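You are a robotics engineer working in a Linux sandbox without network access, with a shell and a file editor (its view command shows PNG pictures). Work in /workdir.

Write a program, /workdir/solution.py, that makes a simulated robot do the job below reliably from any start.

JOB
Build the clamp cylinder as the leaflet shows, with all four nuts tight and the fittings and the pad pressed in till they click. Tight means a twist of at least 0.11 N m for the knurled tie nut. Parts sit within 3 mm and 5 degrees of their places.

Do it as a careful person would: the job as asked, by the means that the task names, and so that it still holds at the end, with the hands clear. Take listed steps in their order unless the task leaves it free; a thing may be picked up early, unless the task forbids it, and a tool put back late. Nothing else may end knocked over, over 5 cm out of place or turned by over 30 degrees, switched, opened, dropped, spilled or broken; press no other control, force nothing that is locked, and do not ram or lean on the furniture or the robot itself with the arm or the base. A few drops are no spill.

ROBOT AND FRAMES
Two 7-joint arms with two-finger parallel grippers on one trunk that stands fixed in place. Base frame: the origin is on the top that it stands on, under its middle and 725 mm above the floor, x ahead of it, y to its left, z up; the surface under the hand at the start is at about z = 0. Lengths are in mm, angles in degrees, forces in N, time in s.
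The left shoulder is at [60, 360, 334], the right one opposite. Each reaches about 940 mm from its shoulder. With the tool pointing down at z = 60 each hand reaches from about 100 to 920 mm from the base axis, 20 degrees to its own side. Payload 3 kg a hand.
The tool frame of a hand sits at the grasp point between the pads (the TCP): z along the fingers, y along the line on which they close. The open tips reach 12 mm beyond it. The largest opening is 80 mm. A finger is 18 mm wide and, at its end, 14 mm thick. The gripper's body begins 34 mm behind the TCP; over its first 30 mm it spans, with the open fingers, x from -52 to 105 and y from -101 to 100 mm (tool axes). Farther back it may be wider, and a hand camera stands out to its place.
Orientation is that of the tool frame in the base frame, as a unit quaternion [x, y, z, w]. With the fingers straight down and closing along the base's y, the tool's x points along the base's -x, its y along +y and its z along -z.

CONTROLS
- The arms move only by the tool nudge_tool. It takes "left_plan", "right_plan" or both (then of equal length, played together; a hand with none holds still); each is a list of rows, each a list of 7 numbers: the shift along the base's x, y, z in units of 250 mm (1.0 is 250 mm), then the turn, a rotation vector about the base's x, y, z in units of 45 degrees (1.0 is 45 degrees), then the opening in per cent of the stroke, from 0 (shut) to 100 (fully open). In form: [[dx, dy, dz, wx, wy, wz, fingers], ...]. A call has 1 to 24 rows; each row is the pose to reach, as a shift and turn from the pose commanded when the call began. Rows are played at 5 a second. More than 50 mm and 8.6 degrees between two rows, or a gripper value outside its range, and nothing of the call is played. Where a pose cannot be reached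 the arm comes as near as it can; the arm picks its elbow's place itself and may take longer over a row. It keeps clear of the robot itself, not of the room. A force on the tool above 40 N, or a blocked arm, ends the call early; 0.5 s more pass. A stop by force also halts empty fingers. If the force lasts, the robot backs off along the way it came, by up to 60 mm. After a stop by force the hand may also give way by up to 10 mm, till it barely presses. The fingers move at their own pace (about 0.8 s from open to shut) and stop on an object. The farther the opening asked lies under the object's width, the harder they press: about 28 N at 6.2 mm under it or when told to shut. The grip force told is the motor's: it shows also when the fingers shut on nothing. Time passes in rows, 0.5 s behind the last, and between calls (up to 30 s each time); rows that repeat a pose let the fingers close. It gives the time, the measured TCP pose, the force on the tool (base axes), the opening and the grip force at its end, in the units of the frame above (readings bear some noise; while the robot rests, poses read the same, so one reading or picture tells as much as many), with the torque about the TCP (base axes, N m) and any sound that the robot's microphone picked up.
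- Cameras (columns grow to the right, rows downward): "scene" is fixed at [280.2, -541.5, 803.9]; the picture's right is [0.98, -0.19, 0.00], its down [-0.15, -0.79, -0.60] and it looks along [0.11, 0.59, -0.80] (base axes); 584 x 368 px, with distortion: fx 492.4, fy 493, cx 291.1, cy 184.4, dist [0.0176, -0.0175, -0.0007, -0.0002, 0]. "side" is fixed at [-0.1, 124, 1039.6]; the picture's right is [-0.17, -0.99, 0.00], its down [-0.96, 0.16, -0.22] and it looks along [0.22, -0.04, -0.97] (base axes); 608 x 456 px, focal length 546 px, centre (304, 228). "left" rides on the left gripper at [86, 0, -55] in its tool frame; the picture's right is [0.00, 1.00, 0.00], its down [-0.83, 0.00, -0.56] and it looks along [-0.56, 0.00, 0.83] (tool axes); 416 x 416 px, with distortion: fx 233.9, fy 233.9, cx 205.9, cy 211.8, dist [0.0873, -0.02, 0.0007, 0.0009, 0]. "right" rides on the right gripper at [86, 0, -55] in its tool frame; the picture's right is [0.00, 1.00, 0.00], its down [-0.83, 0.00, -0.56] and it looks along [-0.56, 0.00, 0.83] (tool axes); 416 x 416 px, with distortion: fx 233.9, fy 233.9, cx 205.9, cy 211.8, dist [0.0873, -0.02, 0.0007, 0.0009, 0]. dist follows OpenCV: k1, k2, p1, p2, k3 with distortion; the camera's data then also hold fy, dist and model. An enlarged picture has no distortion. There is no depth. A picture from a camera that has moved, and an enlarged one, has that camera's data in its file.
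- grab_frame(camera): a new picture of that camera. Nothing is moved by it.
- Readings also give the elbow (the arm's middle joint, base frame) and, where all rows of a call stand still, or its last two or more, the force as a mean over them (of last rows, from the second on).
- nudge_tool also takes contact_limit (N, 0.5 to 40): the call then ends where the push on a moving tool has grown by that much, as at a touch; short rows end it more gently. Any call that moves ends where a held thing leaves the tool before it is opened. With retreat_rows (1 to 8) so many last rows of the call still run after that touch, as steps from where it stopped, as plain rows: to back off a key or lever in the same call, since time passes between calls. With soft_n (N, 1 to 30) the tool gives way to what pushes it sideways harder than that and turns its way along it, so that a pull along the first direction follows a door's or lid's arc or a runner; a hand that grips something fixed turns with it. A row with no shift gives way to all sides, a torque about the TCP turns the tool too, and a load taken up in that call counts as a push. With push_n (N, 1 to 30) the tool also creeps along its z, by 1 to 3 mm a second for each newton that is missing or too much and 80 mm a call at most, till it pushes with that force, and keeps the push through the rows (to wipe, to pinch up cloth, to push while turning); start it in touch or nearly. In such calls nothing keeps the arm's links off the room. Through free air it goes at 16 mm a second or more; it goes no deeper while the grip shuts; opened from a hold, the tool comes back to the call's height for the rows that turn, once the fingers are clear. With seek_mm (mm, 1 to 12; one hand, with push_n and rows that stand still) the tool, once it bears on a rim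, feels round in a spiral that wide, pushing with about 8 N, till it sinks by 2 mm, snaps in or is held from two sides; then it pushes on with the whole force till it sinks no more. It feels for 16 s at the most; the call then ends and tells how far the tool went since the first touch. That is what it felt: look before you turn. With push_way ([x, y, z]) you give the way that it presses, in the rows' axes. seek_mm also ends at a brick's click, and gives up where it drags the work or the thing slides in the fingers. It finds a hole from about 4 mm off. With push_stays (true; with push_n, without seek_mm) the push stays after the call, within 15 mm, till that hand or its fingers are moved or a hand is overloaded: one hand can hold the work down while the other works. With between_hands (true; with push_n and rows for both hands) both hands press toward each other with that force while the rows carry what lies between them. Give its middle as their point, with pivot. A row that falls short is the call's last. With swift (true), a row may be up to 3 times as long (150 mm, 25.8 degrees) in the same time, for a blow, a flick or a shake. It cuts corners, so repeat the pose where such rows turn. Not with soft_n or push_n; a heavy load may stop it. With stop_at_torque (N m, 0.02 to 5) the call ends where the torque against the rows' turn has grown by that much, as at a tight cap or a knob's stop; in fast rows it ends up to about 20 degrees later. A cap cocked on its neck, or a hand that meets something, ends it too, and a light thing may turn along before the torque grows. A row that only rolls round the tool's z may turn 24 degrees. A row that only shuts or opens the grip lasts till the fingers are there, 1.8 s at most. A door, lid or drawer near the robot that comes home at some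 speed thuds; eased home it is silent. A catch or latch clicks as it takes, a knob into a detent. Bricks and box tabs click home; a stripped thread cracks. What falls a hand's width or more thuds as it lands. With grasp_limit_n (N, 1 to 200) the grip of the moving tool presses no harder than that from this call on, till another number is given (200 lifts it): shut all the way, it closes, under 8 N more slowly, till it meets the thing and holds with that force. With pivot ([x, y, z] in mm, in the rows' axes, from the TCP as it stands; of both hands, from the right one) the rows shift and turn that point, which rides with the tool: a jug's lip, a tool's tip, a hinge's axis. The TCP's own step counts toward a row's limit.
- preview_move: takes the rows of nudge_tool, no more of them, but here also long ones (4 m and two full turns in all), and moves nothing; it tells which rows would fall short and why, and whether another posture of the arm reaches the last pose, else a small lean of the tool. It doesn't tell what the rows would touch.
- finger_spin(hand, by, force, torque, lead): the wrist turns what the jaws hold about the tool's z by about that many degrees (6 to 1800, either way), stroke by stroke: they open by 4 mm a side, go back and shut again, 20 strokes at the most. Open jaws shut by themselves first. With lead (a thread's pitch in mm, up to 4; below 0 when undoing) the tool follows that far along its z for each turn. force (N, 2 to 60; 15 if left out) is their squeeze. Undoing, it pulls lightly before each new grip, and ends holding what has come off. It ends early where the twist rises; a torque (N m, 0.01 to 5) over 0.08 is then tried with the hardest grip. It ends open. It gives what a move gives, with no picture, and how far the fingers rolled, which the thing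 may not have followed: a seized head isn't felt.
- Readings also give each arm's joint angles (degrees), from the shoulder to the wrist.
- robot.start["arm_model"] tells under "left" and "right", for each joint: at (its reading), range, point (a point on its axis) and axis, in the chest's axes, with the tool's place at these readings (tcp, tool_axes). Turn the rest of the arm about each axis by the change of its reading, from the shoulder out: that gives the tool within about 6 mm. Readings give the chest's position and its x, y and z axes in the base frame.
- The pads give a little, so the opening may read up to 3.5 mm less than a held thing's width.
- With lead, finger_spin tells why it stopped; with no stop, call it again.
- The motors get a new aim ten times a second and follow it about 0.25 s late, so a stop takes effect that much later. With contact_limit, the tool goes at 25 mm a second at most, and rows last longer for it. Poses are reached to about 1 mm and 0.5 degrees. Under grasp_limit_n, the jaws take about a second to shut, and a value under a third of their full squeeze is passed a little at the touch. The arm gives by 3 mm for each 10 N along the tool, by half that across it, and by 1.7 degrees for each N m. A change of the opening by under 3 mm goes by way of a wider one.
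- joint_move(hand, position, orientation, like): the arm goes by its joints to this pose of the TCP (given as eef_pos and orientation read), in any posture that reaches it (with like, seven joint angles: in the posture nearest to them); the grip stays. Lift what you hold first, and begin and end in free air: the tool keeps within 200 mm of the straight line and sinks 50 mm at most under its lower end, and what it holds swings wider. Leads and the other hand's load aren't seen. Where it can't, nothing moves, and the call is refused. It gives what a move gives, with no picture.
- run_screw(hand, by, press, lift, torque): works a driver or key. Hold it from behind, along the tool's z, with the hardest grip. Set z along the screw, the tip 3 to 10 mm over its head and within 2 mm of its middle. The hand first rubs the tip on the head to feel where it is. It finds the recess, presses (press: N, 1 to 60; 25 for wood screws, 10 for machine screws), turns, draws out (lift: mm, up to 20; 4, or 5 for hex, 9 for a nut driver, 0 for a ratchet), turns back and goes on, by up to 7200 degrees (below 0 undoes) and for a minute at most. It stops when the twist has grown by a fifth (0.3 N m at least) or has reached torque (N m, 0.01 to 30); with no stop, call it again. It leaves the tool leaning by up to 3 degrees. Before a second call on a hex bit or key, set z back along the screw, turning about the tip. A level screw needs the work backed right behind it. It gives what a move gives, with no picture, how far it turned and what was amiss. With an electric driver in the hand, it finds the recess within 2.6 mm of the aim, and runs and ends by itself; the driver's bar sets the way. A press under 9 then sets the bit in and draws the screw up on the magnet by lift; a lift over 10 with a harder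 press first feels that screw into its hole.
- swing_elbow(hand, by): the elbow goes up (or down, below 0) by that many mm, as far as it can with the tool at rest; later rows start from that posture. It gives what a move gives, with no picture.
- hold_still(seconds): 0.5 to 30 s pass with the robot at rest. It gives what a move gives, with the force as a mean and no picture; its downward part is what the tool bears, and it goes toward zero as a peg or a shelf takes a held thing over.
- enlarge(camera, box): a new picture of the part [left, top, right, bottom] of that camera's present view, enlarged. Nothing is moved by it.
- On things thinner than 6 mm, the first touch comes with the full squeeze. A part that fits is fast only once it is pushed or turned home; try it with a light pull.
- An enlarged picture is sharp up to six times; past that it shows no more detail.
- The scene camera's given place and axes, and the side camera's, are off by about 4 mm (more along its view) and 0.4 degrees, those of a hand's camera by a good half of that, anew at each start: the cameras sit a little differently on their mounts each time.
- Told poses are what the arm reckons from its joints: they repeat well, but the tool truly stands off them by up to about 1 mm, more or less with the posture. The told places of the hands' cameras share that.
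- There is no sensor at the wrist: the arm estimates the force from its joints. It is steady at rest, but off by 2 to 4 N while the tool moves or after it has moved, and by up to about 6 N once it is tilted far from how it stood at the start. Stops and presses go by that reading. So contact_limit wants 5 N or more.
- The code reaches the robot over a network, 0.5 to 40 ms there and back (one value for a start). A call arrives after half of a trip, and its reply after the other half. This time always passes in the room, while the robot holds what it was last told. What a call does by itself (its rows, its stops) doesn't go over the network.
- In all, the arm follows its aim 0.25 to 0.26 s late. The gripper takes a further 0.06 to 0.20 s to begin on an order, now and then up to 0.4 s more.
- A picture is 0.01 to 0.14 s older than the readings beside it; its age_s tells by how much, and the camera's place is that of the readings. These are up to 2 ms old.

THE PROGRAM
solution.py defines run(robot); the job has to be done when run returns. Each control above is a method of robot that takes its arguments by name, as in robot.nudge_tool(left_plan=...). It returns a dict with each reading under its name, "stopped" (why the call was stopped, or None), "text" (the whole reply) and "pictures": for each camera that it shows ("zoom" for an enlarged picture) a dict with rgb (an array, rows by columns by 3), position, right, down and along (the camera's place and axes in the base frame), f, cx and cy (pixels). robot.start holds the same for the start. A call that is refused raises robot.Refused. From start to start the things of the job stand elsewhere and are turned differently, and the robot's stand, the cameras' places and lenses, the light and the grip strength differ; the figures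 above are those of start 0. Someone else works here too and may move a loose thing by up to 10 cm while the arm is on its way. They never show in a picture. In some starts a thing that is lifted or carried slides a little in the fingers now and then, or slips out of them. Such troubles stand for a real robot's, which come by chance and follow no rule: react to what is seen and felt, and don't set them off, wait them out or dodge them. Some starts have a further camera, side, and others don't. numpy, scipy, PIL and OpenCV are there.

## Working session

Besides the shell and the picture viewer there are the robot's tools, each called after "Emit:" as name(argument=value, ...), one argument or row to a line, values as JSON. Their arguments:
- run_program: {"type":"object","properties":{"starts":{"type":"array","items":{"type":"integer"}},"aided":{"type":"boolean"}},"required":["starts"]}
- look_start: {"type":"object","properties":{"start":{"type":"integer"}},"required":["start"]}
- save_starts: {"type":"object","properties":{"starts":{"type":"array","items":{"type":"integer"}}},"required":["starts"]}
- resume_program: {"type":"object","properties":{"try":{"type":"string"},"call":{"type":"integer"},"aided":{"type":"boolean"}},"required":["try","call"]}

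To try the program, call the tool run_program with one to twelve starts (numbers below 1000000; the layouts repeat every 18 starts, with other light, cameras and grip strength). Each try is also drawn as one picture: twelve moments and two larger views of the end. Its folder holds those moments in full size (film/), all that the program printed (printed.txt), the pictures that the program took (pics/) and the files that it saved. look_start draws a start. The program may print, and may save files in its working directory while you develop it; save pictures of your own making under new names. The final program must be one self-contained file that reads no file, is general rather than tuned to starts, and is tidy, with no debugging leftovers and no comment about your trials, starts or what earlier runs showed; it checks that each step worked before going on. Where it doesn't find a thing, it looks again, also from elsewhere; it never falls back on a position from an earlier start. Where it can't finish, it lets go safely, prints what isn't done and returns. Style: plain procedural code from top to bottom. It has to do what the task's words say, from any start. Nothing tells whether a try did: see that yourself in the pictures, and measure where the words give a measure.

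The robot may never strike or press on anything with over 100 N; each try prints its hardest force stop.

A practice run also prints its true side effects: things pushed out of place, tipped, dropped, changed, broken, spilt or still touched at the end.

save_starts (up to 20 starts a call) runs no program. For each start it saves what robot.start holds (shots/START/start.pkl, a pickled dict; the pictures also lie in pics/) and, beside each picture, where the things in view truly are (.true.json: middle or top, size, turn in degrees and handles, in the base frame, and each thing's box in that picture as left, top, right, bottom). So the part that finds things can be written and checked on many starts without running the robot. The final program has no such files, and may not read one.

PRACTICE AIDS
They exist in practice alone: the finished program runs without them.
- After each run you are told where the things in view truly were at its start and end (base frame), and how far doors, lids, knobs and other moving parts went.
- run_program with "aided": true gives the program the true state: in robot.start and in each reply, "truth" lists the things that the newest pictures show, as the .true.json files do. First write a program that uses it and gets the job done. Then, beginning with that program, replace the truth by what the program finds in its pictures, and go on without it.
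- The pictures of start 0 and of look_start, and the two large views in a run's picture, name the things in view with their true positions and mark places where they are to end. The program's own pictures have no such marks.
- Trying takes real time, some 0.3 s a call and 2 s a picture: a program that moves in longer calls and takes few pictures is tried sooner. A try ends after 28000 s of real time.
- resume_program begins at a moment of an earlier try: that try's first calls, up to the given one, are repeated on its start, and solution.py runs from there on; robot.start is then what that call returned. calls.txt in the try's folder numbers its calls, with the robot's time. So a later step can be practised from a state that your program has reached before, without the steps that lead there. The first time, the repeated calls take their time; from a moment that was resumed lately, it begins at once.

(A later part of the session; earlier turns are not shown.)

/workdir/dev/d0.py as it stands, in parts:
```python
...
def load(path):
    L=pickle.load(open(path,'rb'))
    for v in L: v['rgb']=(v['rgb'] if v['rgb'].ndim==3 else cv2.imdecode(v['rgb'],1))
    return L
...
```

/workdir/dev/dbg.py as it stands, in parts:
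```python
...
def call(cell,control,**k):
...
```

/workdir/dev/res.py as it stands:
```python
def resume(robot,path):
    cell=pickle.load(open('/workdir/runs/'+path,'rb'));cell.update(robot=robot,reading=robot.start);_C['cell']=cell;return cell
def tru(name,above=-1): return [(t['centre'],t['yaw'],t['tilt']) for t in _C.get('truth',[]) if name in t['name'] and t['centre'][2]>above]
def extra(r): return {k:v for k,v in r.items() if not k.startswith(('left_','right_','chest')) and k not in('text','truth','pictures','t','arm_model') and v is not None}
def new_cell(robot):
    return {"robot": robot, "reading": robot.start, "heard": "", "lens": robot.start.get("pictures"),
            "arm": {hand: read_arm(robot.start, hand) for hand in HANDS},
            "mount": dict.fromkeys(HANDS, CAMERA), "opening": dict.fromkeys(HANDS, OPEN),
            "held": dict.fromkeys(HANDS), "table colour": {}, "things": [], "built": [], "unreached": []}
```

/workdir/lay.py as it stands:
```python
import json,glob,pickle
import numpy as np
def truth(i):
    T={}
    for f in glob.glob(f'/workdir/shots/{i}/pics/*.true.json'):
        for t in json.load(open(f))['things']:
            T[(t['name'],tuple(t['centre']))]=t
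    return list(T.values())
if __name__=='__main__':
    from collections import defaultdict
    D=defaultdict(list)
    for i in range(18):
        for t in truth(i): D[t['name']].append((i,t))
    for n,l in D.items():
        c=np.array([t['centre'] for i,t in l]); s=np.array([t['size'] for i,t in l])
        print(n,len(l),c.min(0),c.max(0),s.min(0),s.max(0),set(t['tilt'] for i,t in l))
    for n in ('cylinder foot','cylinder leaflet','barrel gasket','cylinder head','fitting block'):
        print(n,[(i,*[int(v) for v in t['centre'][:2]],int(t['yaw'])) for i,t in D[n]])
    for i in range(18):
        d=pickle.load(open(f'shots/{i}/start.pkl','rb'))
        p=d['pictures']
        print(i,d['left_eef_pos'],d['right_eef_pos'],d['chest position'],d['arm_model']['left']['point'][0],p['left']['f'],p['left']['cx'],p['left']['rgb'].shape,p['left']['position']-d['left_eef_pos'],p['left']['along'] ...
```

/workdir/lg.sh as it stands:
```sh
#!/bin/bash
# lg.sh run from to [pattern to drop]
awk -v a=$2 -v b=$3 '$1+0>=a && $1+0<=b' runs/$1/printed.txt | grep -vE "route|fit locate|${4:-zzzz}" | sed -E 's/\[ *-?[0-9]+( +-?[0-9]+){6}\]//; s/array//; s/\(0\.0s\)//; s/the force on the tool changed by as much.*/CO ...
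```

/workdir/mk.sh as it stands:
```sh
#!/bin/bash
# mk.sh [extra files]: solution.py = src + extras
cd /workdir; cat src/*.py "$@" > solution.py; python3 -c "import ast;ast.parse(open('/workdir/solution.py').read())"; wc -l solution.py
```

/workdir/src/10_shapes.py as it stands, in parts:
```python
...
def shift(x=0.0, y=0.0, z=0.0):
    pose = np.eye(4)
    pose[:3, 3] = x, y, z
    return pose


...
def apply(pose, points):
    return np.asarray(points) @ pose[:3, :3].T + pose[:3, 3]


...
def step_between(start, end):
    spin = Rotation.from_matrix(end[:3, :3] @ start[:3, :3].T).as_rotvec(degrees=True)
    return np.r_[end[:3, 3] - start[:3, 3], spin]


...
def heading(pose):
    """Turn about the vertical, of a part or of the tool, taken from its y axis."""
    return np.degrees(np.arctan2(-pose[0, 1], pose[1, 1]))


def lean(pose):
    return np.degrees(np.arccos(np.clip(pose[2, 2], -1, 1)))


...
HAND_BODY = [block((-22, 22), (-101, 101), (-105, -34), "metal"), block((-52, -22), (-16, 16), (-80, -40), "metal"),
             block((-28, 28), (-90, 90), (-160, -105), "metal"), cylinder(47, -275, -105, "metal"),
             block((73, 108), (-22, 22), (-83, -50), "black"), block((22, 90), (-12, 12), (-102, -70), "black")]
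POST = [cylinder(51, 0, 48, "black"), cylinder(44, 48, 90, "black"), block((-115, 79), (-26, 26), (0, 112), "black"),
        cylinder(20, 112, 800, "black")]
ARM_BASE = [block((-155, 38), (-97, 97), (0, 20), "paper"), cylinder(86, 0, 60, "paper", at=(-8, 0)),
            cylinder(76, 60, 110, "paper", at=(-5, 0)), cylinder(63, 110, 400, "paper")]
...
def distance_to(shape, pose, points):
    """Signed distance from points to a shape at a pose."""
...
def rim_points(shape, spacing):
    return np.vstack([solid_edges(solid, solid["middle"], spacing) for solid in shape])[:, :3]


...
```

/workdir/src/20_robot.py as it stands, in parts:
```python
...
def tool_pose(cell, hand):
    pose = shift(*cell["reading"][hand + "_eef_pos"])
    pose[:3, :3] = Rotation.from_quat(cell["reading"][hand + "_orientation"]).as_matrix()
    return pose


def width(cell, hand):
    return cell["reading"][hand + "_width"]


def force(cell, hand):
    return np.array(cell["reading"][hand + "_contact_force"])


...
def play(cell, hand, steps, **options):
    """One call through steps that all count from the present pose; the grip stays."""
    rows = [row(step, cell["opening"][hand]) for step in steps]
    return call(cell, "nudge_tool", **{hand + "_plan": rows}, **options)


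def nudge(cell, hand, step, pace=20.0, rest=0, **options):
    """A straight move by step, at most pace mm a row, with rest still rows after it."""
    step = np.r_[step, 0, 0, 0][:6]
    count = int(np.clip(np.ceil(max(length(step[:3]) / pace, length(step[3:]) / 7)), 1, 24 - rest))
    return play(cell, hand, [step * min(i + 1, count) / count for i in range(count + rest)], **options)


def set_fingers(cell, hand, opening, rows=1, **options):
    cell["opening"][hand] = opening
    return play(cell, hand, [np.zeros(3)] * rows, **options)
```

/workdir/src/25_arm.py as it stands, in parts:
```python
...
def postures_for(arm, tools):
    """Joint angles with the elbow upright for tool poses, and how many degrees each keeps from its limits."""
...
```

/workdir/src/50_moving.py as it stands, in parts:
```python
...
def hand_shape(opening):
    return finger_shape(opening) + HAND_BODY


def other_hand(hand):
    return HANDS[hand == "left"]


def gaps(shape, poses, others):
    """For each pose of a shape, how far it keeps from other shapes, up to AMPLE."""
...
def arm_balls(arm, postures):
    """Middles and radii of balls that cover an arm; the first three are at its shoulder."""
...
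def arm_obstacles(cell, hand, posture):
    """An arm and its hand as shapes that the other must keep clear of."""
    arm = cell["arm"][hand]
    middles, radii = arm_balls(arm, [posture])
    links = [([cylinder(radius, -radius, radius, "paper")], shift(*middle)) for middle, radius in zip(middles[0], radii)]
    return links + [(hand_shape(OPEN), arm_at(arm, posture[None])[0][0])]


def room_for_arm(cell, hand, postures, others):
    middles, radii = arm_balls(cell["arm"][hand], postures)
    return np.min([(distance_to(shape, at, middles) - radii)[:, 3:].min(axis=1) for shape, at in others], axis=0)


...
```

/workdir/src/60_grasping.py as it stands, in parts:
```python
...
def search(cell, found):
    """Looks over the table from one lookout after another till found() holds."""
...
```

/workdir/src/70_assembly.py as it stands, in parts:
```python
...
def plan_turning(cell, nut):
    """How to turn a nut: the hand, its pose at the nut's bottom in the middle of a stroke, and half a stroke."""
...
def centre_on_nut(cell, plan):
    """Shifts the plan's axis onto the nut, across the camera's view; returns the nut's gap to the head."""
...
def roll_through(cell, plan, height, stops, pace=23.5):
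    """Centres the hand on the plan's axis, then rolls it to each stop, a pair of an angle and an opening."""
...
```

```bash
cd /workdir && cat > dev/t5.py <<'E'
exec(open('/workdir/dev/d0.py').read())
import re,collections
o,arms=pickle.load(open('/workdir/runs/023_start5/probe.pkl','rb'))
D=[]
for h,P,r,oj in o:
    m=re.search(r'\(row (\d+): ([^;]*);',r['text'])
    k=int(m.group(1))-8 if m else 16
    D.append((h,P,k,m.group(2) if m else r['text'][:30],oj))
if __name__=='__main__':
  print(collections.Counter((d[3],'early' if d[2]<1 else 'in') for d in D))
  hs=hand_shape(50);groups={'fing':hs[:8],**{'b%d'%i:[s] for i,s in enumerate(HAND_BODY)}}
  R=collections.defaultdict(list)
  for h,P,k,why,oj in D:
    if k<1: continue
    p=P[min(k,15)];obs={'p%d'%i:([s],shift()) for i,s in enumerate(POST)}
    obs['own']=(ARM_BASE,shift(*arms[h]['point'][0,:2]));obs['oth']=(ARM_BASE,shift(*arms[other_hand(h)]['point'][0,:2]))
    q=postures_for(arms[h],[p])[0];mid,rad=arm_balls(arms[h],q);G=[]
    for on,(s,at) in obs.items():
        for gn,g in groups.items():
            G.append((min(distance_to(s,at,apply(p,rim_points(g,4))).min(),distance_to(g,p,apply(at,rim_points(s,4))).min()),gn,on))
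        for i in range(3,7): G.append((distance_to(s,at,mid[0,i:i+1])[0]-rad[i],'ball%d'%i,on))
    g=min(G);R[(why[-12:],g[1],g[2])].append(int(g[0]))
  for k in sorted(R): print(k,sorted(R[k]))
E
python3 dev/t5.py
```

```text
Counter({('every row is in reach', 'in'): 273, ("the arm would meet the robot's body", 'early'): 94, ("the arm would meet the robot's body", 'in'): 59, ('the arm would meet the other arm', 'early'): 42, ('the arm would meet the other arm', 'in'): 29, ('joint 7 at its end (1 is at the shoulder)', 'early'): 15, ('joint 2, 7 at its end (1 is at the shoulder)', 'early'): 6, ('joint 6, 7 at its end (1 is at the shoulder)', 'early'): 1, ('joint 4 at its end (1 is at the shoulder)', 'early'): 1})
(' is in reach', 'b0', 'own') [-4]
(' is in reach', 'b0', 'p1') [-3]
(' is in reach', 'b0', 'p2') [-11, -8, -8, -7, -7, -7, -7, -6, -6, -6, -6, -6, -6, -6, -6, -6, -5, -5, -5, -5, -5, -5, -5, -5, -5, -5, -5, -4, -4, -4, -4, -4, -4, -4, -4, -4, -4, -4, -4, -4, -4, -4, -4, -4, -4, -3, -3, -3, -3, -3, -3, -3, -3, -3, -3, -2, -2, -2, -2, -2, -2, -2, -2, -2, -2, -2]
(' is in reach', 'b0', 'p3') [-6, -6, -3, -3, -2]
(' is in reach', 'b1', 'p2') [-8, -6, -5, -5, -4, -4, -3]
(' is in reach', 'b1', 'p3') [-4]
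(' is in reach', 'b2', 'p2') [-8, -8, -6, -6, -5, -4, -3, -2, -2]
(' is in reach', 'b2', 'p3') [-6, -5, -3]
(' is in reach', 'b3', 'p2') [-9, -8, -4]
(' is in reach', 'b3', 'p3') [-6, -6, -5, -5, -5, -5, -4, -4, -4, -2, -2, -2]
(' is in reach', 'b4', 'p0') [-4]
(' is in reach', 'b4', 'p2') [-8, -8, -7, -6, -6, -6, -5, -5, -5, -5, -5, -5, -5, -4, -3, -2, -2]
(' is in reach', 'b4', 'p3') [-9, -7, -6, -5, -4, -4, -4, -3, -2]
(' is in reach', 'ball4', 'p3') [-19, -19, -19, -18, -18, -18, -18, -18, -17, -17, -17, -17, -17, -17, -17, -17, -17, -17, -17, -17, -17, -17, -17, -17, -17, -16, -16, -16, -15, -14, -13, -13, -13, -12, -9, -9, -5]
(' is in reach', 'ball5', 'p3') [-21, -17]
(' is in reach', 'ball6', 'oth') [-18]
(' is in reach', 'ball6', 'p3') [-22, -22, -22, -22, -22, -21, -21, -21, -21, -20, -20, -20, -20, -20, -20, -20, -20, -20, -20, -20, -20, -19, -19, -19, -19, -19, -19, -19, -19, -19, -19, -19, -19, -19, -19, -19, -19, -19, -18, -18, -18, -18, -18, -18, -18, -17, -17, -15, -13, -12, -10, -9, -9, -8, -7, -7, -6, -6, -3]
(' is in reach', 'fing', 'p2') [-8, -7, -7, -6, -6, -6, -6, -6, -5, -5, -5, -4, -4, -4, -4, -4, -4, -4, -4, -4, -3, -3, -3, -3, -3, -3, -3, -3, -3, -3, -3, -2, -2, -2, -2, -2, -2]
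(' is in reach', 'fing', 'p3') [-6, -2]
('he other arm', 'b0', 'oth') [-5, 13, 38]
('he other arm', 'b3', 'oth') [47]
('he other arm', 'b4', 'oth') [6, 12, 14, 17, 21, 24, 28, 39]
('he other arm', 'ball4', 'p3') [-11, -3, -2, 6, 8, 13, 28]
('he other arm', 'ball6', 'oth') [-7, 10, 11, 11, 18, 19, 20, 25, 35, 39]
("robot's body", 'b0', 'oth') [10, 11, 14, 18, 19, 20, 21, 22, 23, 27, 27, 28, 33]
("robot's body", 'b0', 'own') [-5, 0, 4, 7, 18, 18]
("robot's body", 'b1', 'oth') [18, 18]
("robot's body", 'b2', 'oth') [9]
("robot's body", 'b3', 'oth') [-7, 2]
("robot's body", 'b4', 'oth') [4, 16, 19, 20, 21, 21, 24, 26, 28, 29, 29]
("robot's body", 'ball3', 'p3') [14]
("robot's body", 'ball4', 'p3') [-4, -3, -2, 0, 0, 4, 5, 10, 23]
("robot's body", 'ball6', 'oth') [-9, 0, 11, 21, 24]
("robot's body", 'fing', 'oth') [16, 21]
("robot's body", 'fing', 'own') [-2, 7, 13, 14, 16, 19]
("robot's body", 'fing', 'p3') [-8]
```

```bash
cd /workdir && cat > /tmp/a.py <<'E'
__name__='x'
exec(open('/workdir/dev/t5.py').read())
import matplotlib;matplotlib.use('Agg')
E
python3 /tmp/a.py 2>&1 | tail -1; cat > /tmp/a.py <<'E'
__name__='x'
exec(open('/workdir/dev/t5.py').read())
hs=hand_shape(50);groups={'fing':hs[:8],**{'b%d'%i:[s] for i,s in enumerate(HAND_BODY)}}
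AMPLE=90
R=collections.defaultdict(list)
for h,P,k,why,oj in D:
    if k<1: continue
    for kk,lab in ((k-1,'free'),(k,why[-4:])):
        if kk>15: continue
        p=P[kk];q=postures_for(arms[h],[p])[0]
        bases=[(ARM_BASE,shift(*a['point'][0,:2])) for a in arms.values()];ol=arm_obstacles({'arm':arms},other_hand(h),oj)
        G=[(gaps(g,[p],bases)[0],gn) for gn,g in groups.items()]+[(room_for_arm({'arm':arms},h,q,bases)[0],'arm'),(room_for_arm({'arm':arms},h,q,ol)[0],'arm-arm'),(gaps(hs,[p],ol)[0],'hand-arm')]
        g=min(G)
        if lab!='free' or g[0]<40: R[(g[1],lab)].append(int(g[0]))
        if lab!='free' and g[0]>36: print(lab,h,g,p[:3,3],int(heading(p)),int(180-lean(p)),q.astype(int))
for k in sorted(R): print(k,sorted(R[k]))
E
python3 /tmp/a.py
```

```text
ModuleNotFoundError: No module named 'matplotlib'
body left (np.int64(90), 'b0') [ 43.73 -28.14 135.  ] 37 56 [[ 77   0   0 160 100  49  23]]
('arm', 'body') [0]
('arm', 'free') [-18, 2]
('arm-arm', ' arm') [-55, -48, -33, -32, -31, -30, -30, -29, -27, -26, -24, -18, -15, -15, -13, -10, -9, -3, -3, -1, 9, 18]
('arm-arm', 'body') [-40, -40, -38, -29, -26, -23, -19, -17, -15, -14, -14, -14, -13, -8, -3, -1, 0, 0, 0, 9, 10, 21]
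('arm-arm', 'free') [-51, -43, -37, -34, -33, -31, -28, -27, -27, -25, -25, -25, -23, -22, -21, -21, -18, -15, -13, -13, -12, -12, -11, -10, -9, -9, -9, -9, -8, -4, -3, -1, -1, 0, 0, 1, 2, 2, 3, 5, 10, 14, 16, 17, 23, 23, 29, 32]
('b0', 'body') [-4, 1, 5, 7, 15, 17, 17, 18, 18, 19, 19, 23, 90]
('b0', 'free') [-4, 1, 5, 11, 12, 12, 20, 21, 22, 23, 24, 24, 24, 29]
('b3', 'body') [-7, 2]
('b3', 'free') [-1, 8]
('b4', 'body') [5, 17, 19, 20, 21, 21]
('b4', 'free') [11, 23, 24, 25, 25, 27]
('fing', 'body') [-1, 7, 13, 14, 16, 19, 21]
('fing', 'free') [4, 13, 19, 20, 22, 25, 27]
('hand-arm', ' arm') [-22, -13, -12, -10, -8, 2, 7]
('hand-arm', 'body') [-3, 1, 5, 7, 12, 16, 22, 25]
('hand-arm', 'free') [-22, -8, -7, -6, -4, -2, 2, 3, 4, 10, 10, 12, 12, 12, 14, 17, 17, 21, 22, 22, 24, 30, 31, 34, 38]
```

```bash
cd /workdir && grep -E "#13[1279] " runs/019_start5/printed.txt | cut -c1-200; cat > /tmp/a.py <<'E'
__name__='x'
exec(open('/workdir/dev/t5.py').read())
L=load('/workdir/runs/019_start5/log.pkl');p=L[70]['tool'];h='left';AMPLE=90
hs=hand_shape(70);groups={'fing':hs[:8],**{'b%d'%i:[s] for i,s in enumerate(HAND_BODY)}}
oj=[d[4] for d in D if d[0]=='left'][0]
bases=[(ARM_BASE,shift(*a['point'][0,:2])) for a in arms.values()];ol=arm_obstacles({'arm':arms},other_hand(h),oj)
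for dz in (0,-30,-60):
    P=shift(z=dz)@p;q=postures_for(arms[h],[P])[0]
    print(heading(P),q,[(gn,int(gaps(g,[P],bases)[0])) for gn,g in groups.items()],room_for_arm({'arm':arms},h,q,bases),room_for_arm({'arm':arms},h,q,ol),gaps(hs,[P],ol),gaps(hs,[P],[(POST,shift())]))
print([a['point'][0] for a in arms.values()])
E
python3 /tmp/a.py; cat dev/t4.py
```

```text
 199.0    #131 l nudge 24  [297.6, -57.7, 175.8] F [0.2, 1.7, 0.1] w 70.0 0.2 [  4  21  49 124  11  63  34]  
 201.1    #132 l nudge 7  [73.4, -138.2, 100.8] F [-0.8, -0.2, 1.7] w 70.0 0.1 [ 31  40  48 119   3  60  50]  
 203.3    #137 l nudge 4  [75.5, -138.8, 84.7] F [-1.1, -1.4, 1.9] w 70.0 0.1 [ 32  42  46 118   2  58  50]  
 204.2    #139 l nudge 13 {'contact_limit': 8} [75.6, -138.8, 84.8] F [-1.2, -1.2, 1.7] w 70.0 0.0 [ 32  42  46 118   2  58  50]  
-26.859262363342143 [[ 78.04  30.21   0.   116.36  34.26  67.13  28.03]] [('fing', 79), ('b0', 32), ('b1', 90), ('b2', 50), ('b3', 90), ('b4', 90), ('b5', 90)] [59.43] [-5.66] [39] [56]
-26.859262363342143 [[ 78.27  34.04   0.   115.33  35.12  64.77  26.4 ]] [('fing', 71), ('b0', 27), ('b1', 90), ('b2', 40), ('b3', 85), ('b4', 90), ('b5', 90)] [56.13] [-8.91] [49] [55]
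-26.859262363342143 [[ 78.49  38.04   0.   113.9   36.01  62.61  24.82]] [('fing', 60), ('b0', 21), ('b1', 84), ('b2', 39), ('b3', 83), ('b4', 90), ('b5', 90)] [52.97] [-8.32] [62] [55]
[array([ 60. , 359.8, 334. ]), array([  60. , -360.2,  334. ])]
exec(open('/workdir/dev/d0.py').read())
def fake_cell(i):
    d=pickle.load(open(f'/workdir/shots/{i%18}/start.pkl','rb'))
    cell={"reading":dict(d),"heard":"","lens":d["pictures"],"arm":{h:read_arm(d,h) for h in HANDS},"mount":dict.fromkeys(HANDS,CAMERA),"opening":dict.fromkeys(HANDS,OPEN),"held":dict.fromkeys(HANDS),"table colour":{},"things":[],"built":[],"unreached":[]}
    for k,P,t in true_things(i):
        if k=='leaflet': P=P@turn(z=90)@shift(-96.5)@LEAFLET_SLOPE
        if t['tilt']>45 and k!='leaflet': print('  lying',t); P=shift(*t['centre'][:2])@turn(z=LY)@shift(-15.5)@resting_poses(k)[1]
        cell['things'].append({'kind':k,'pose':P,'support':.7})
    return cell
LY=150
def put(cell,h,T):
    q,s=postures_for(cell['arm'][h],[T]);r=cell['reading']
    r[h+'_eef_pos']=T[:3,3];r[h+'_orientation']=Rotation.from_matrix(T[:3,:3]).as_quat();r[h+'_joint angles']=q[0];r[h+'_width']=cell['opening'][h]
def travel(cell,h,goal):
    if is_at(cell,h,goal): return ''
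    t=time.time();p=route(cell,h,goal);put(cell,h,goal)
    if p is None: print('    NO ROUTE',h,goal[:3,3]);return 'X'
    return '%d/%d(%.1fs)'%(len(p),max(q[2,3] for q in p),time.time()-t)
if __name__=='__main__':
  for i in ([int(a) for a in sys.argv[1:]] or range(18)):
    cell=fake_cell(i);print('layout',i,things_of(cell,'foot')[0]['pose'][:2,3]);out=[];T0=time.time()
    for h,x,y,z,a,b in LOOKOUTS[:2]: put(cell,h,shift(x,y,z)@pointing_down(a,b))
    foot=things_of(cell,'foot')[0]
    if not is_workable(cell,foot['pose']):
        for n,P in enumerate(itertools.islice(better_places(cell,foot),15)):
            if is_workable(cell,P):
                pl=plan_transfer(cell,foot,[P]);print('    FOOT',n,step_between(foot['pose'],P),pl and (pl['hand'],pl['cost'],round(np.degrees(np.arcsin(pl['hold'][2,0])))),round(time.time()-T0))
                if pl: foot['pose']=P;break
    print('    check %.0fs'%(time.time()-T0))
    for step in STACK+NUTS+CLICKED:
        k=step['kind'];foot=things_of(cell,'foot')[0]
        if not things_of(cell,k): out.append(k+' none');cell['built'].append(dict(step));continue
        thing=things_of(cell,k)[0];t=time.time()
        goals=alike(k,foot['pose']@shift(*step['at'][:2],step['let go']))
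        plan=plan_transfer(cell,thing,goals)
        if plan is None:
            p2=plan_transfer(cell,thing,free_places(cell,thing,shift() if lean(thing['pose'])<45 else resting_poses(k)[1]))
            print('   ',k,thing['pose'][:2,3],'RELAY',p2 and (p2['hand'],round(p2['cost']),p2['goal'][:2,3]))
            if p2: thing['pose']=p2['goal'];plan=plan_transfer(cell,thing,goals)
        if plan is None: print('   ',k,'NO PLAN');cell['built'].append(dict(step));continue
        h=plan['hand'];hold=plan['hold'];dt=time.time()-t
        take_over(cell,h);cell['opening'][h]=GRIPS[k][1]+FINGER_ROOM
        r1=travel(cell,h,shift(z=80)@plan['start']@hold);cell['opening'][h]=GRIPS[k][1];put(cell,h,shift(z=30)@plan['start']@hold);forget(cell,thing)
        cell['held'][h]={'kind':k,'pose':inverse(hold)}
        r2=travel(cell,h,shift(z=step['entry']-step['let go']+50)@plan['goal']@hold);cell['held'][h]=None
        cell['built'].append(dict(step))
        T=plan['goal']@hold;put(cell,h,shift(z=max(35,150-T[2,3]))@T)
        tilt=round(np.degrees(np.arcsin(hold[2,0])))
        out.append('%s %s%s c%.0f'%(k[:4],h[0].upper(),tilt or '',plan['cost'])+(' %.1fs %s %s'%(dt,r1,r2) if len(sys.argv)==2 else ''))
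        if k=='nut':
            cell['built'][-1]['at']=step['at']-[0,0,6]
            try: q=plan_turning(cell,cell['built'][-1]);out.append('(%s%d %d)'%(q['hand'][0].upper(),round(180-lean(q['axis'])),q['half']))
            except NotDone: out.append('(NOTURN)')
    print('   ',', '.join(out),'%.0fs'%(time.time()-T0),flush=True)
```

```bash
cd /workdir; ./lg.sh 019_start8 66 96 "fit " | head -24; cat runs/019*/printed.txt | grep seek_mm | sed -E 's/.*\] +//' | cut -c1-100 | sed -E 's/\((left|right) hand\)//' | sort | uniq -c; grep -h "fit set_in" runs/019*/printed.txt | awk '{printf "%s ",$5} END{print ""}'; grep -h -E "lower want" runs/019*/printed.txt | awk '{printf "%s/%s ",$4,$6} END{print ""}'
```

```text
 66.7 #65 r nudge 9 [434.5, 230.8, 225.9] F [-0.6, -2.2, -0.7] w 45.1 45.1 
 66.7 seen_in_hand [-0.4 0.4 0.1 -0.3 -0.2 -0. ] (0.8s)
 66.7 check_grip [-0.4 0. 57.8] (0.8s)
 66.7 fit_in_views ('[434.4 230.1 -1.4] h-89 l0', ([-0.1, -0. , -0.1, 0. , 0. , 0. ])) 
 68.0 #68 r nudge 3 [434.7, 230.5, 183.5] F [0.5, -0.5, 1.7] w 45.1 44.7 
 68.0 fit_in_views ('[434.2 230.2 -0.9] h-89 l0', ([ 0.2, -0.1, -0.2, 0. , 0. , 0.1])) 
 68.8 #70 r nudge 1 [433.4, 230.6, 180.6] F [2.4, 0.2, 0.1] w 45.1 44.8 
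 68.8 line_up [434.2 230.2 33.1] h1 l0 (9.0s)
 74.1 #71 r nudge 24 {'cl': 6} [433.9, 230.0, 110.4] F [1.2, 0.1, 1.0] w 45.1 45.2 
 76.0 #72 r nudge 7 {'cl': 6} [433.8, 230.1, 95.3] F [0.1, -0.1, -1.8] w 45.1 45.6 row 7: CONTACT
 93.3 #73 r nudge 2 {'push_n': 9, 'seek_mm': 3} [432.0, 227.3, 90.5] F [2.2, 1.7, 4.5] w 45.1 44.9 
 93.3 lower want 0.0 got -0.4 off [-1.5 -2.9] (48.1s)
 94.7 #74 r nudge 1 [432.0, 227.4, 90.5] F [1.8, -0.7, 0.4] w 58.1 0.1 
 96.0 #75 r nudge 4 [430.6, 225.7, 146.0] F [0.3, 1.1, 0.0] w 58.1 0.0 
 96.0 add_part ========== piston call 76 real 181
 96.0 plan_transfer ('right', 11, 'tilt 0', '[267.5 240.5 0. ] h-0 l0') (0.4s)
      7 
      1 row 2 : it sank and bears again, or is held from two sides; the commanded pose is now t
      9 row 2 : it sank and bears again, or is held from two sides; the commanded pose is now th
      1 snap row 2 : it sank and bears again, or is held from two sides; the commanded pose is no
0.76 0.72 0.57 0.50 0.63 0.64 0.68 0.64 0.64 0.70 0.49 0.67 0.36 0.73 0.73 0.48 0.34 0.80 0.70 0.50 0.55 0.54 0.57 0.75 0.29 0.53 0.43 0.65 
49.0/48.8 0.0/1.1 0.0/0.7 39.0/38.5 0.0/-0.7 0.0/1.0 0.0/0.5 0.0/-0.6 0.0/-0.8 0.0/0.3 0.0/-0.7 0.0/0.2 0.0/3.8 45.0/45.3 0.0/-0.6 0.0/0.8 39.0/39.3 52.0/51.9 0.0/0.2 0.0/-0.5 39.0/39.4 0.0/0.1 0.0/1.3 45.0/45.2 0.0/-0.4 0.0/0.7 39.0/37.7 0.0/-0.0 
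```

```bash
cd /workdir && cat > dev/e24.py <<'E'
def _run(robot):
    cell=resume(robot,'019_start13/cell_220.pkl');h='left';cell['opening'][h]=20
    plan=plan_turning(cell,cell['built'][-1]);plan['axis'][:3,3]=[245.6,-92.5,109.9];plan['nut']['at']=plan['nut']['at']-[0,0,5.6]
    M=lambda:cell['reading'][h+'_moment'][2]
    def rollto(a,n,**k):
        a0=step_between(plan['axis'],tool_pose(cell,h))[5]
        return play(cell,h,[[0,0,0,0,0,(a-a0)*(i+1)/n] for i in range(n)],**k)
    roll_through(cell,plan,23,[(24,20)])
    for k in range(5):
        roll_through(cell,plan,17,[(24,20),(24,0),(-24,0),(-24,20)]);print('RES pre',tru('nut',50))
    for op,n,A,N in ((20,5,.15,10),(0,5,.3,12),(0,16,.3,7)):
      centre_on_nut(cell,plan);o=[]
      for k in range(N):
        roll_through(cell,plan,17,[(20,20),(20,op)]);call(cell,'hold_still',seconds=.5);m0=M()
        th=max(.02,A-m0);r=rollto(-20,n,stop_at_torque=th);m1=M();a=step_between(plan['axis'],tool_pose(cell,h))[5]
        if not r['stopped'] and op:
            call(cell,'hold_still',seconds=.5);m2=M();call(cell,'hold_still',seconds=1);m3=M()
        else: m2=m3=0
        set_fingers(cell,h,20)
        print('RES',op,n,'m0 %.2f level %.2f'%(m0,m0+th),'STOP %d'%a if r['stopped'] else 'no',m1,m2,m3,'open',M(),tru('nut',50)[0][1] if tru('nut',50) else '')
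        A+=.04 if r['stopped'] else -.04
    for lim in (8,12,16):
        roll_through(cell,plan,19.5,[(0,20)]);set_fingers(cell,h,0,grasp_limit_n=lim);call(cell,'hold_still',seconds=1);o=[cell['reading'][h+'_grip_force'],width(cell,h),tool_pose(cell,h)[2,3],force(cell,h)[2]]
        for k in range(7):
            nudge(cell,h,[0,0,-2],1);o+=[tool_pose(cell,h)[2,3],force(cell,h)[2]]
            if o[-2]<126 or o[-1]>33: break
        set_fingers(cell,h,20,grasp_limit_n=200);print('RES slide',lim,np.array(o),force(cell,h))
E
./mk.sh dev/dbg.py dev/res.py dev/e24.py
```

```text
1694 solution.py
```

Emit:
resume_program(
  try="019_start13",
  call=249,
  aided=true,
)

```text
start 13: the program ran to its end; ended at 600 s after 157 calls; force stops 0; side effects: none; picture: runs/024_start13/film.png
truly, at the start (base frame, mm): cylinder foot middle [270.0, -78.0, 60.0], turned 166.0 degrees; barrel gasket middle [143.0, 50.0, 14.0], turned -81.0 degrees; cylinder barrel middle [430.0, -60.0, 30.0], turned 90.0 degrees; piston middle [197.0, 208.0, 50.0], turned -160.0 degrees; buffer ring middle [280.0, 85.0, 5.0], turned 8.0 degrees; cylinder head middle [573.0, -223.0, 10.0], turned -81.0 degrees; rod bush middle [341.0, -274.0, 11.0], turned -24.0 degrees; knurled tie nut middle [393.0, -127.0, 7.0], turned 95.0 degrees; knurled tie nut middle [438.0, -126.0, 7.0], turned 123.0 degrees; knurled tie nut middle [275.0, -193.0, 7.0], turned 180.0 degrees; knurled tie nut middle [391.0, -197.0, 7.0], turned 8.0 degrees; red air fitting middle [366.0, -411.0, 16.0], turned 124.0 degrees; blue air fitting middle [447.0, -3.0, 16.0], turned 3.0 degrees; pressure pad middle [285.0, 207.0, 9.0], turned 108.0 degrees; cylinder leaflet middle [629.0, 150.0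, 133.0], turned -90.0 degrees; fitting block middle [445.0, -250.0, 10.0], turned -90.0 degrees
truly, at the end (base frame, mm): cylinder foot middle [269.0, -80.0, 60.0], turned 165.0 degrees; barrel gasket middle [270.0, -80.0, 32.0], turned -71.0 degrees; cylinder barrel middle [269.0, -80.0, 64.0], turned 2.0 degrees; piston middle [269.0, -80.0, 90.0], turned -59.0 degrees; cylinder head middle [254.0, -76.0, 100.0], turned 165.0 degrees; rod bush middle [269.0, -80.0, 109.0], turned -5.0 degrees; knurled tie nut middle [393.0, -127.0, 7.0], turned 95.0 degrees; knurled tie nut middle [438.0, -126.0, 7.0], turned 123.0 degrees; knurled tie nut middle [244.0, -95.0, 117.0], turned 116.0 degrees; knurled tie nut middle [391.0, -197.0, 7.0], turned 8.0 degrees; red air fitting middle [366.0, -411.0, 16.0], turned 124.0 degrees; blue air fitting middle [447.0, -3.0, 16.0], turned 3.0 degrees; pressure pad middle [285.0, 207.0, 9.0], turned 108.0 degrees; gasket rest middle [145.0, 49.0, 6.0], turned -80.0 degrees; fitting block middle [445.0, -250.0, 10.0], turned -90.0 degrees; cylinder leaflet middle [629.0, 150.0, 133.0], turned -90.0 degrees
                                                                                                                                                                                                                                                                                                                                                                                                                                                                                                                                                                                                                                                                                                                                                                                                                                                                                                                                                                                                                                                                                                                                                                                                                                                                               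                                                                                                                                                                                                                                                                                                                                                                                                                                                                                                                                                                                                                                                                                                                                                                                                                                                                                                                                                                                                                                                                                                                                                                                                                                                                                      
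END t=600 real=439 built=7 []
```

```bash
cd /workdir && grep RES runs/024_start13/printed.txt | cut -c1-200
```

```text
RES pre [([244.0, -93.0, 117.0], -107.0, 0)]
RES pre [([244.0, -93.0, 117.0], -151.0, 0)]
RES pre [([244.0, -94.0, 117.0], 165.0, 0)]
RES pre [([244.0, -94.0, 117.0], 139.0, 0)]
RES pre [([244.0, -94.0, 117.0], 132.0, 0)]
RES 20 5 m0 0.12 level 0.15 no -0.02 0.02 0.01 open -0.01 132.0
RES 20 5 m0 0.09 level 0.11 no -0.02 -0.02 -0.03 open -0.02 132.0
RES 20 5 m0 0.04 level 0.07 STOP -19 0.08 0 0 open 0.08 132.0
RES 20 5 m0 0.05 level 0.11 no -0.1 -0.09 -0.09 open -0.09 132.0
RES 20 5 m0 0.01 level 0.07 STOP 12 0.08 0 0 open 0.08 132.0
RES 20 5 m0 0.14 level 0.16 no -0.01 0.02 0.04 open 0.04 132.0
RES 20 5 m0 -0.07 level 0.07 no 0.03 -0.02 0.0 open 0.01 132.0
RES 20 5 m0 0.07 level 0.09 STOP -12 0.03 0 0 open 0.03 132.0
RES 20 5 m0 0.04 level 0.07 STOP 9 -0.03 0 0 open -0.03 132.0
RES 20 5 m0 -0.04 level 0.11 no 0.07 0.06 0.07 open 0.06 132.0
RES 0 5 m0 0.15 level 0.30 STOP -13 0.12 0 0 open 0.12 130.0
RES 0 5 m0 0.13 level 0.34 no 0.17 0 0 open 0.06 126.0
RES 0 5 m0 0.17 level 0.30 STOP 17 0.1 0 0 open 0.0 126.0
RES 0 5 m0 0.16 level 0.34 no 0.13 0 0 open 0.0 124.0
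RES 0 5 m0 0.23 level 0.30 STOP 16 0.13 0 0 open 0.05 124.0
RES 0 5 m0 0.16 level 0.34 no 0.12 0 0 open 0.04 123.0
RES 0 5 m0 0.12 level 0.30 no 0.12 0 0 open 0.05 123.0
RES 0 5 m0 0.19 level 0.26 STOP 19 0.21 0 0 open 0.08 122.0
RES 0 5 m0 0.19 level 0.30 STOP 18 0.3 0 0 open 0.16 121.0
RES 0 5 m0 0.31 level 0.34 STOP 20 0.2 0 0 open 0.04 120.0
RES 0 5 m0 0.17 level 0.38 STOP 15 0.25 0 0 open 0.12 120.0
RES 0 5 m0 0.19 level 0.42 no 0.12 0 0 open 0.09 119.0
RES 0 16 m0 0.17 level 0.30 STOP 18 0.2 0 0 open 0.2 119.0
RES 0 16 m0 0.17 level 0.34 STOP 17 0.25 0 0 open 0.18 118.0
RES 0 16 m0 0.15 level 0.38 STOP 13 0.18 0 0 open 0.12 118.0
RES 0 16 m0 0.05 level 0.42 no -0.03 0 0 open 0.07 117.0
RES 0 16 m0 0.13 level 0.38 STOP 17 0.18 0 0 open 0.07 117.0
RES 0 16 m0 0.02 level 0.42 no 0.08 0 0 open 0.13 116.0
RES 0 16 m0 0.03 level 0.38 no 0.05 0 0 open 0.07 116.0
RES slide 8 [  8.1  14.6 129.   -1.7 128.7   1.4 126.9   4.9 124.5   6.3] [-1.   0.8  1.5]
RES slide 12 [ 12.4  14.6 127.9   0.8 127.7   5.1 126.4   7.3 124.7   7.7] [-0.1  0.8  1.3]
RES slide 16 [ 14.2  14.3 126.6   2.1 126.5   5.6 125.7   8.7] [-1.4  0.6  0.6]
```

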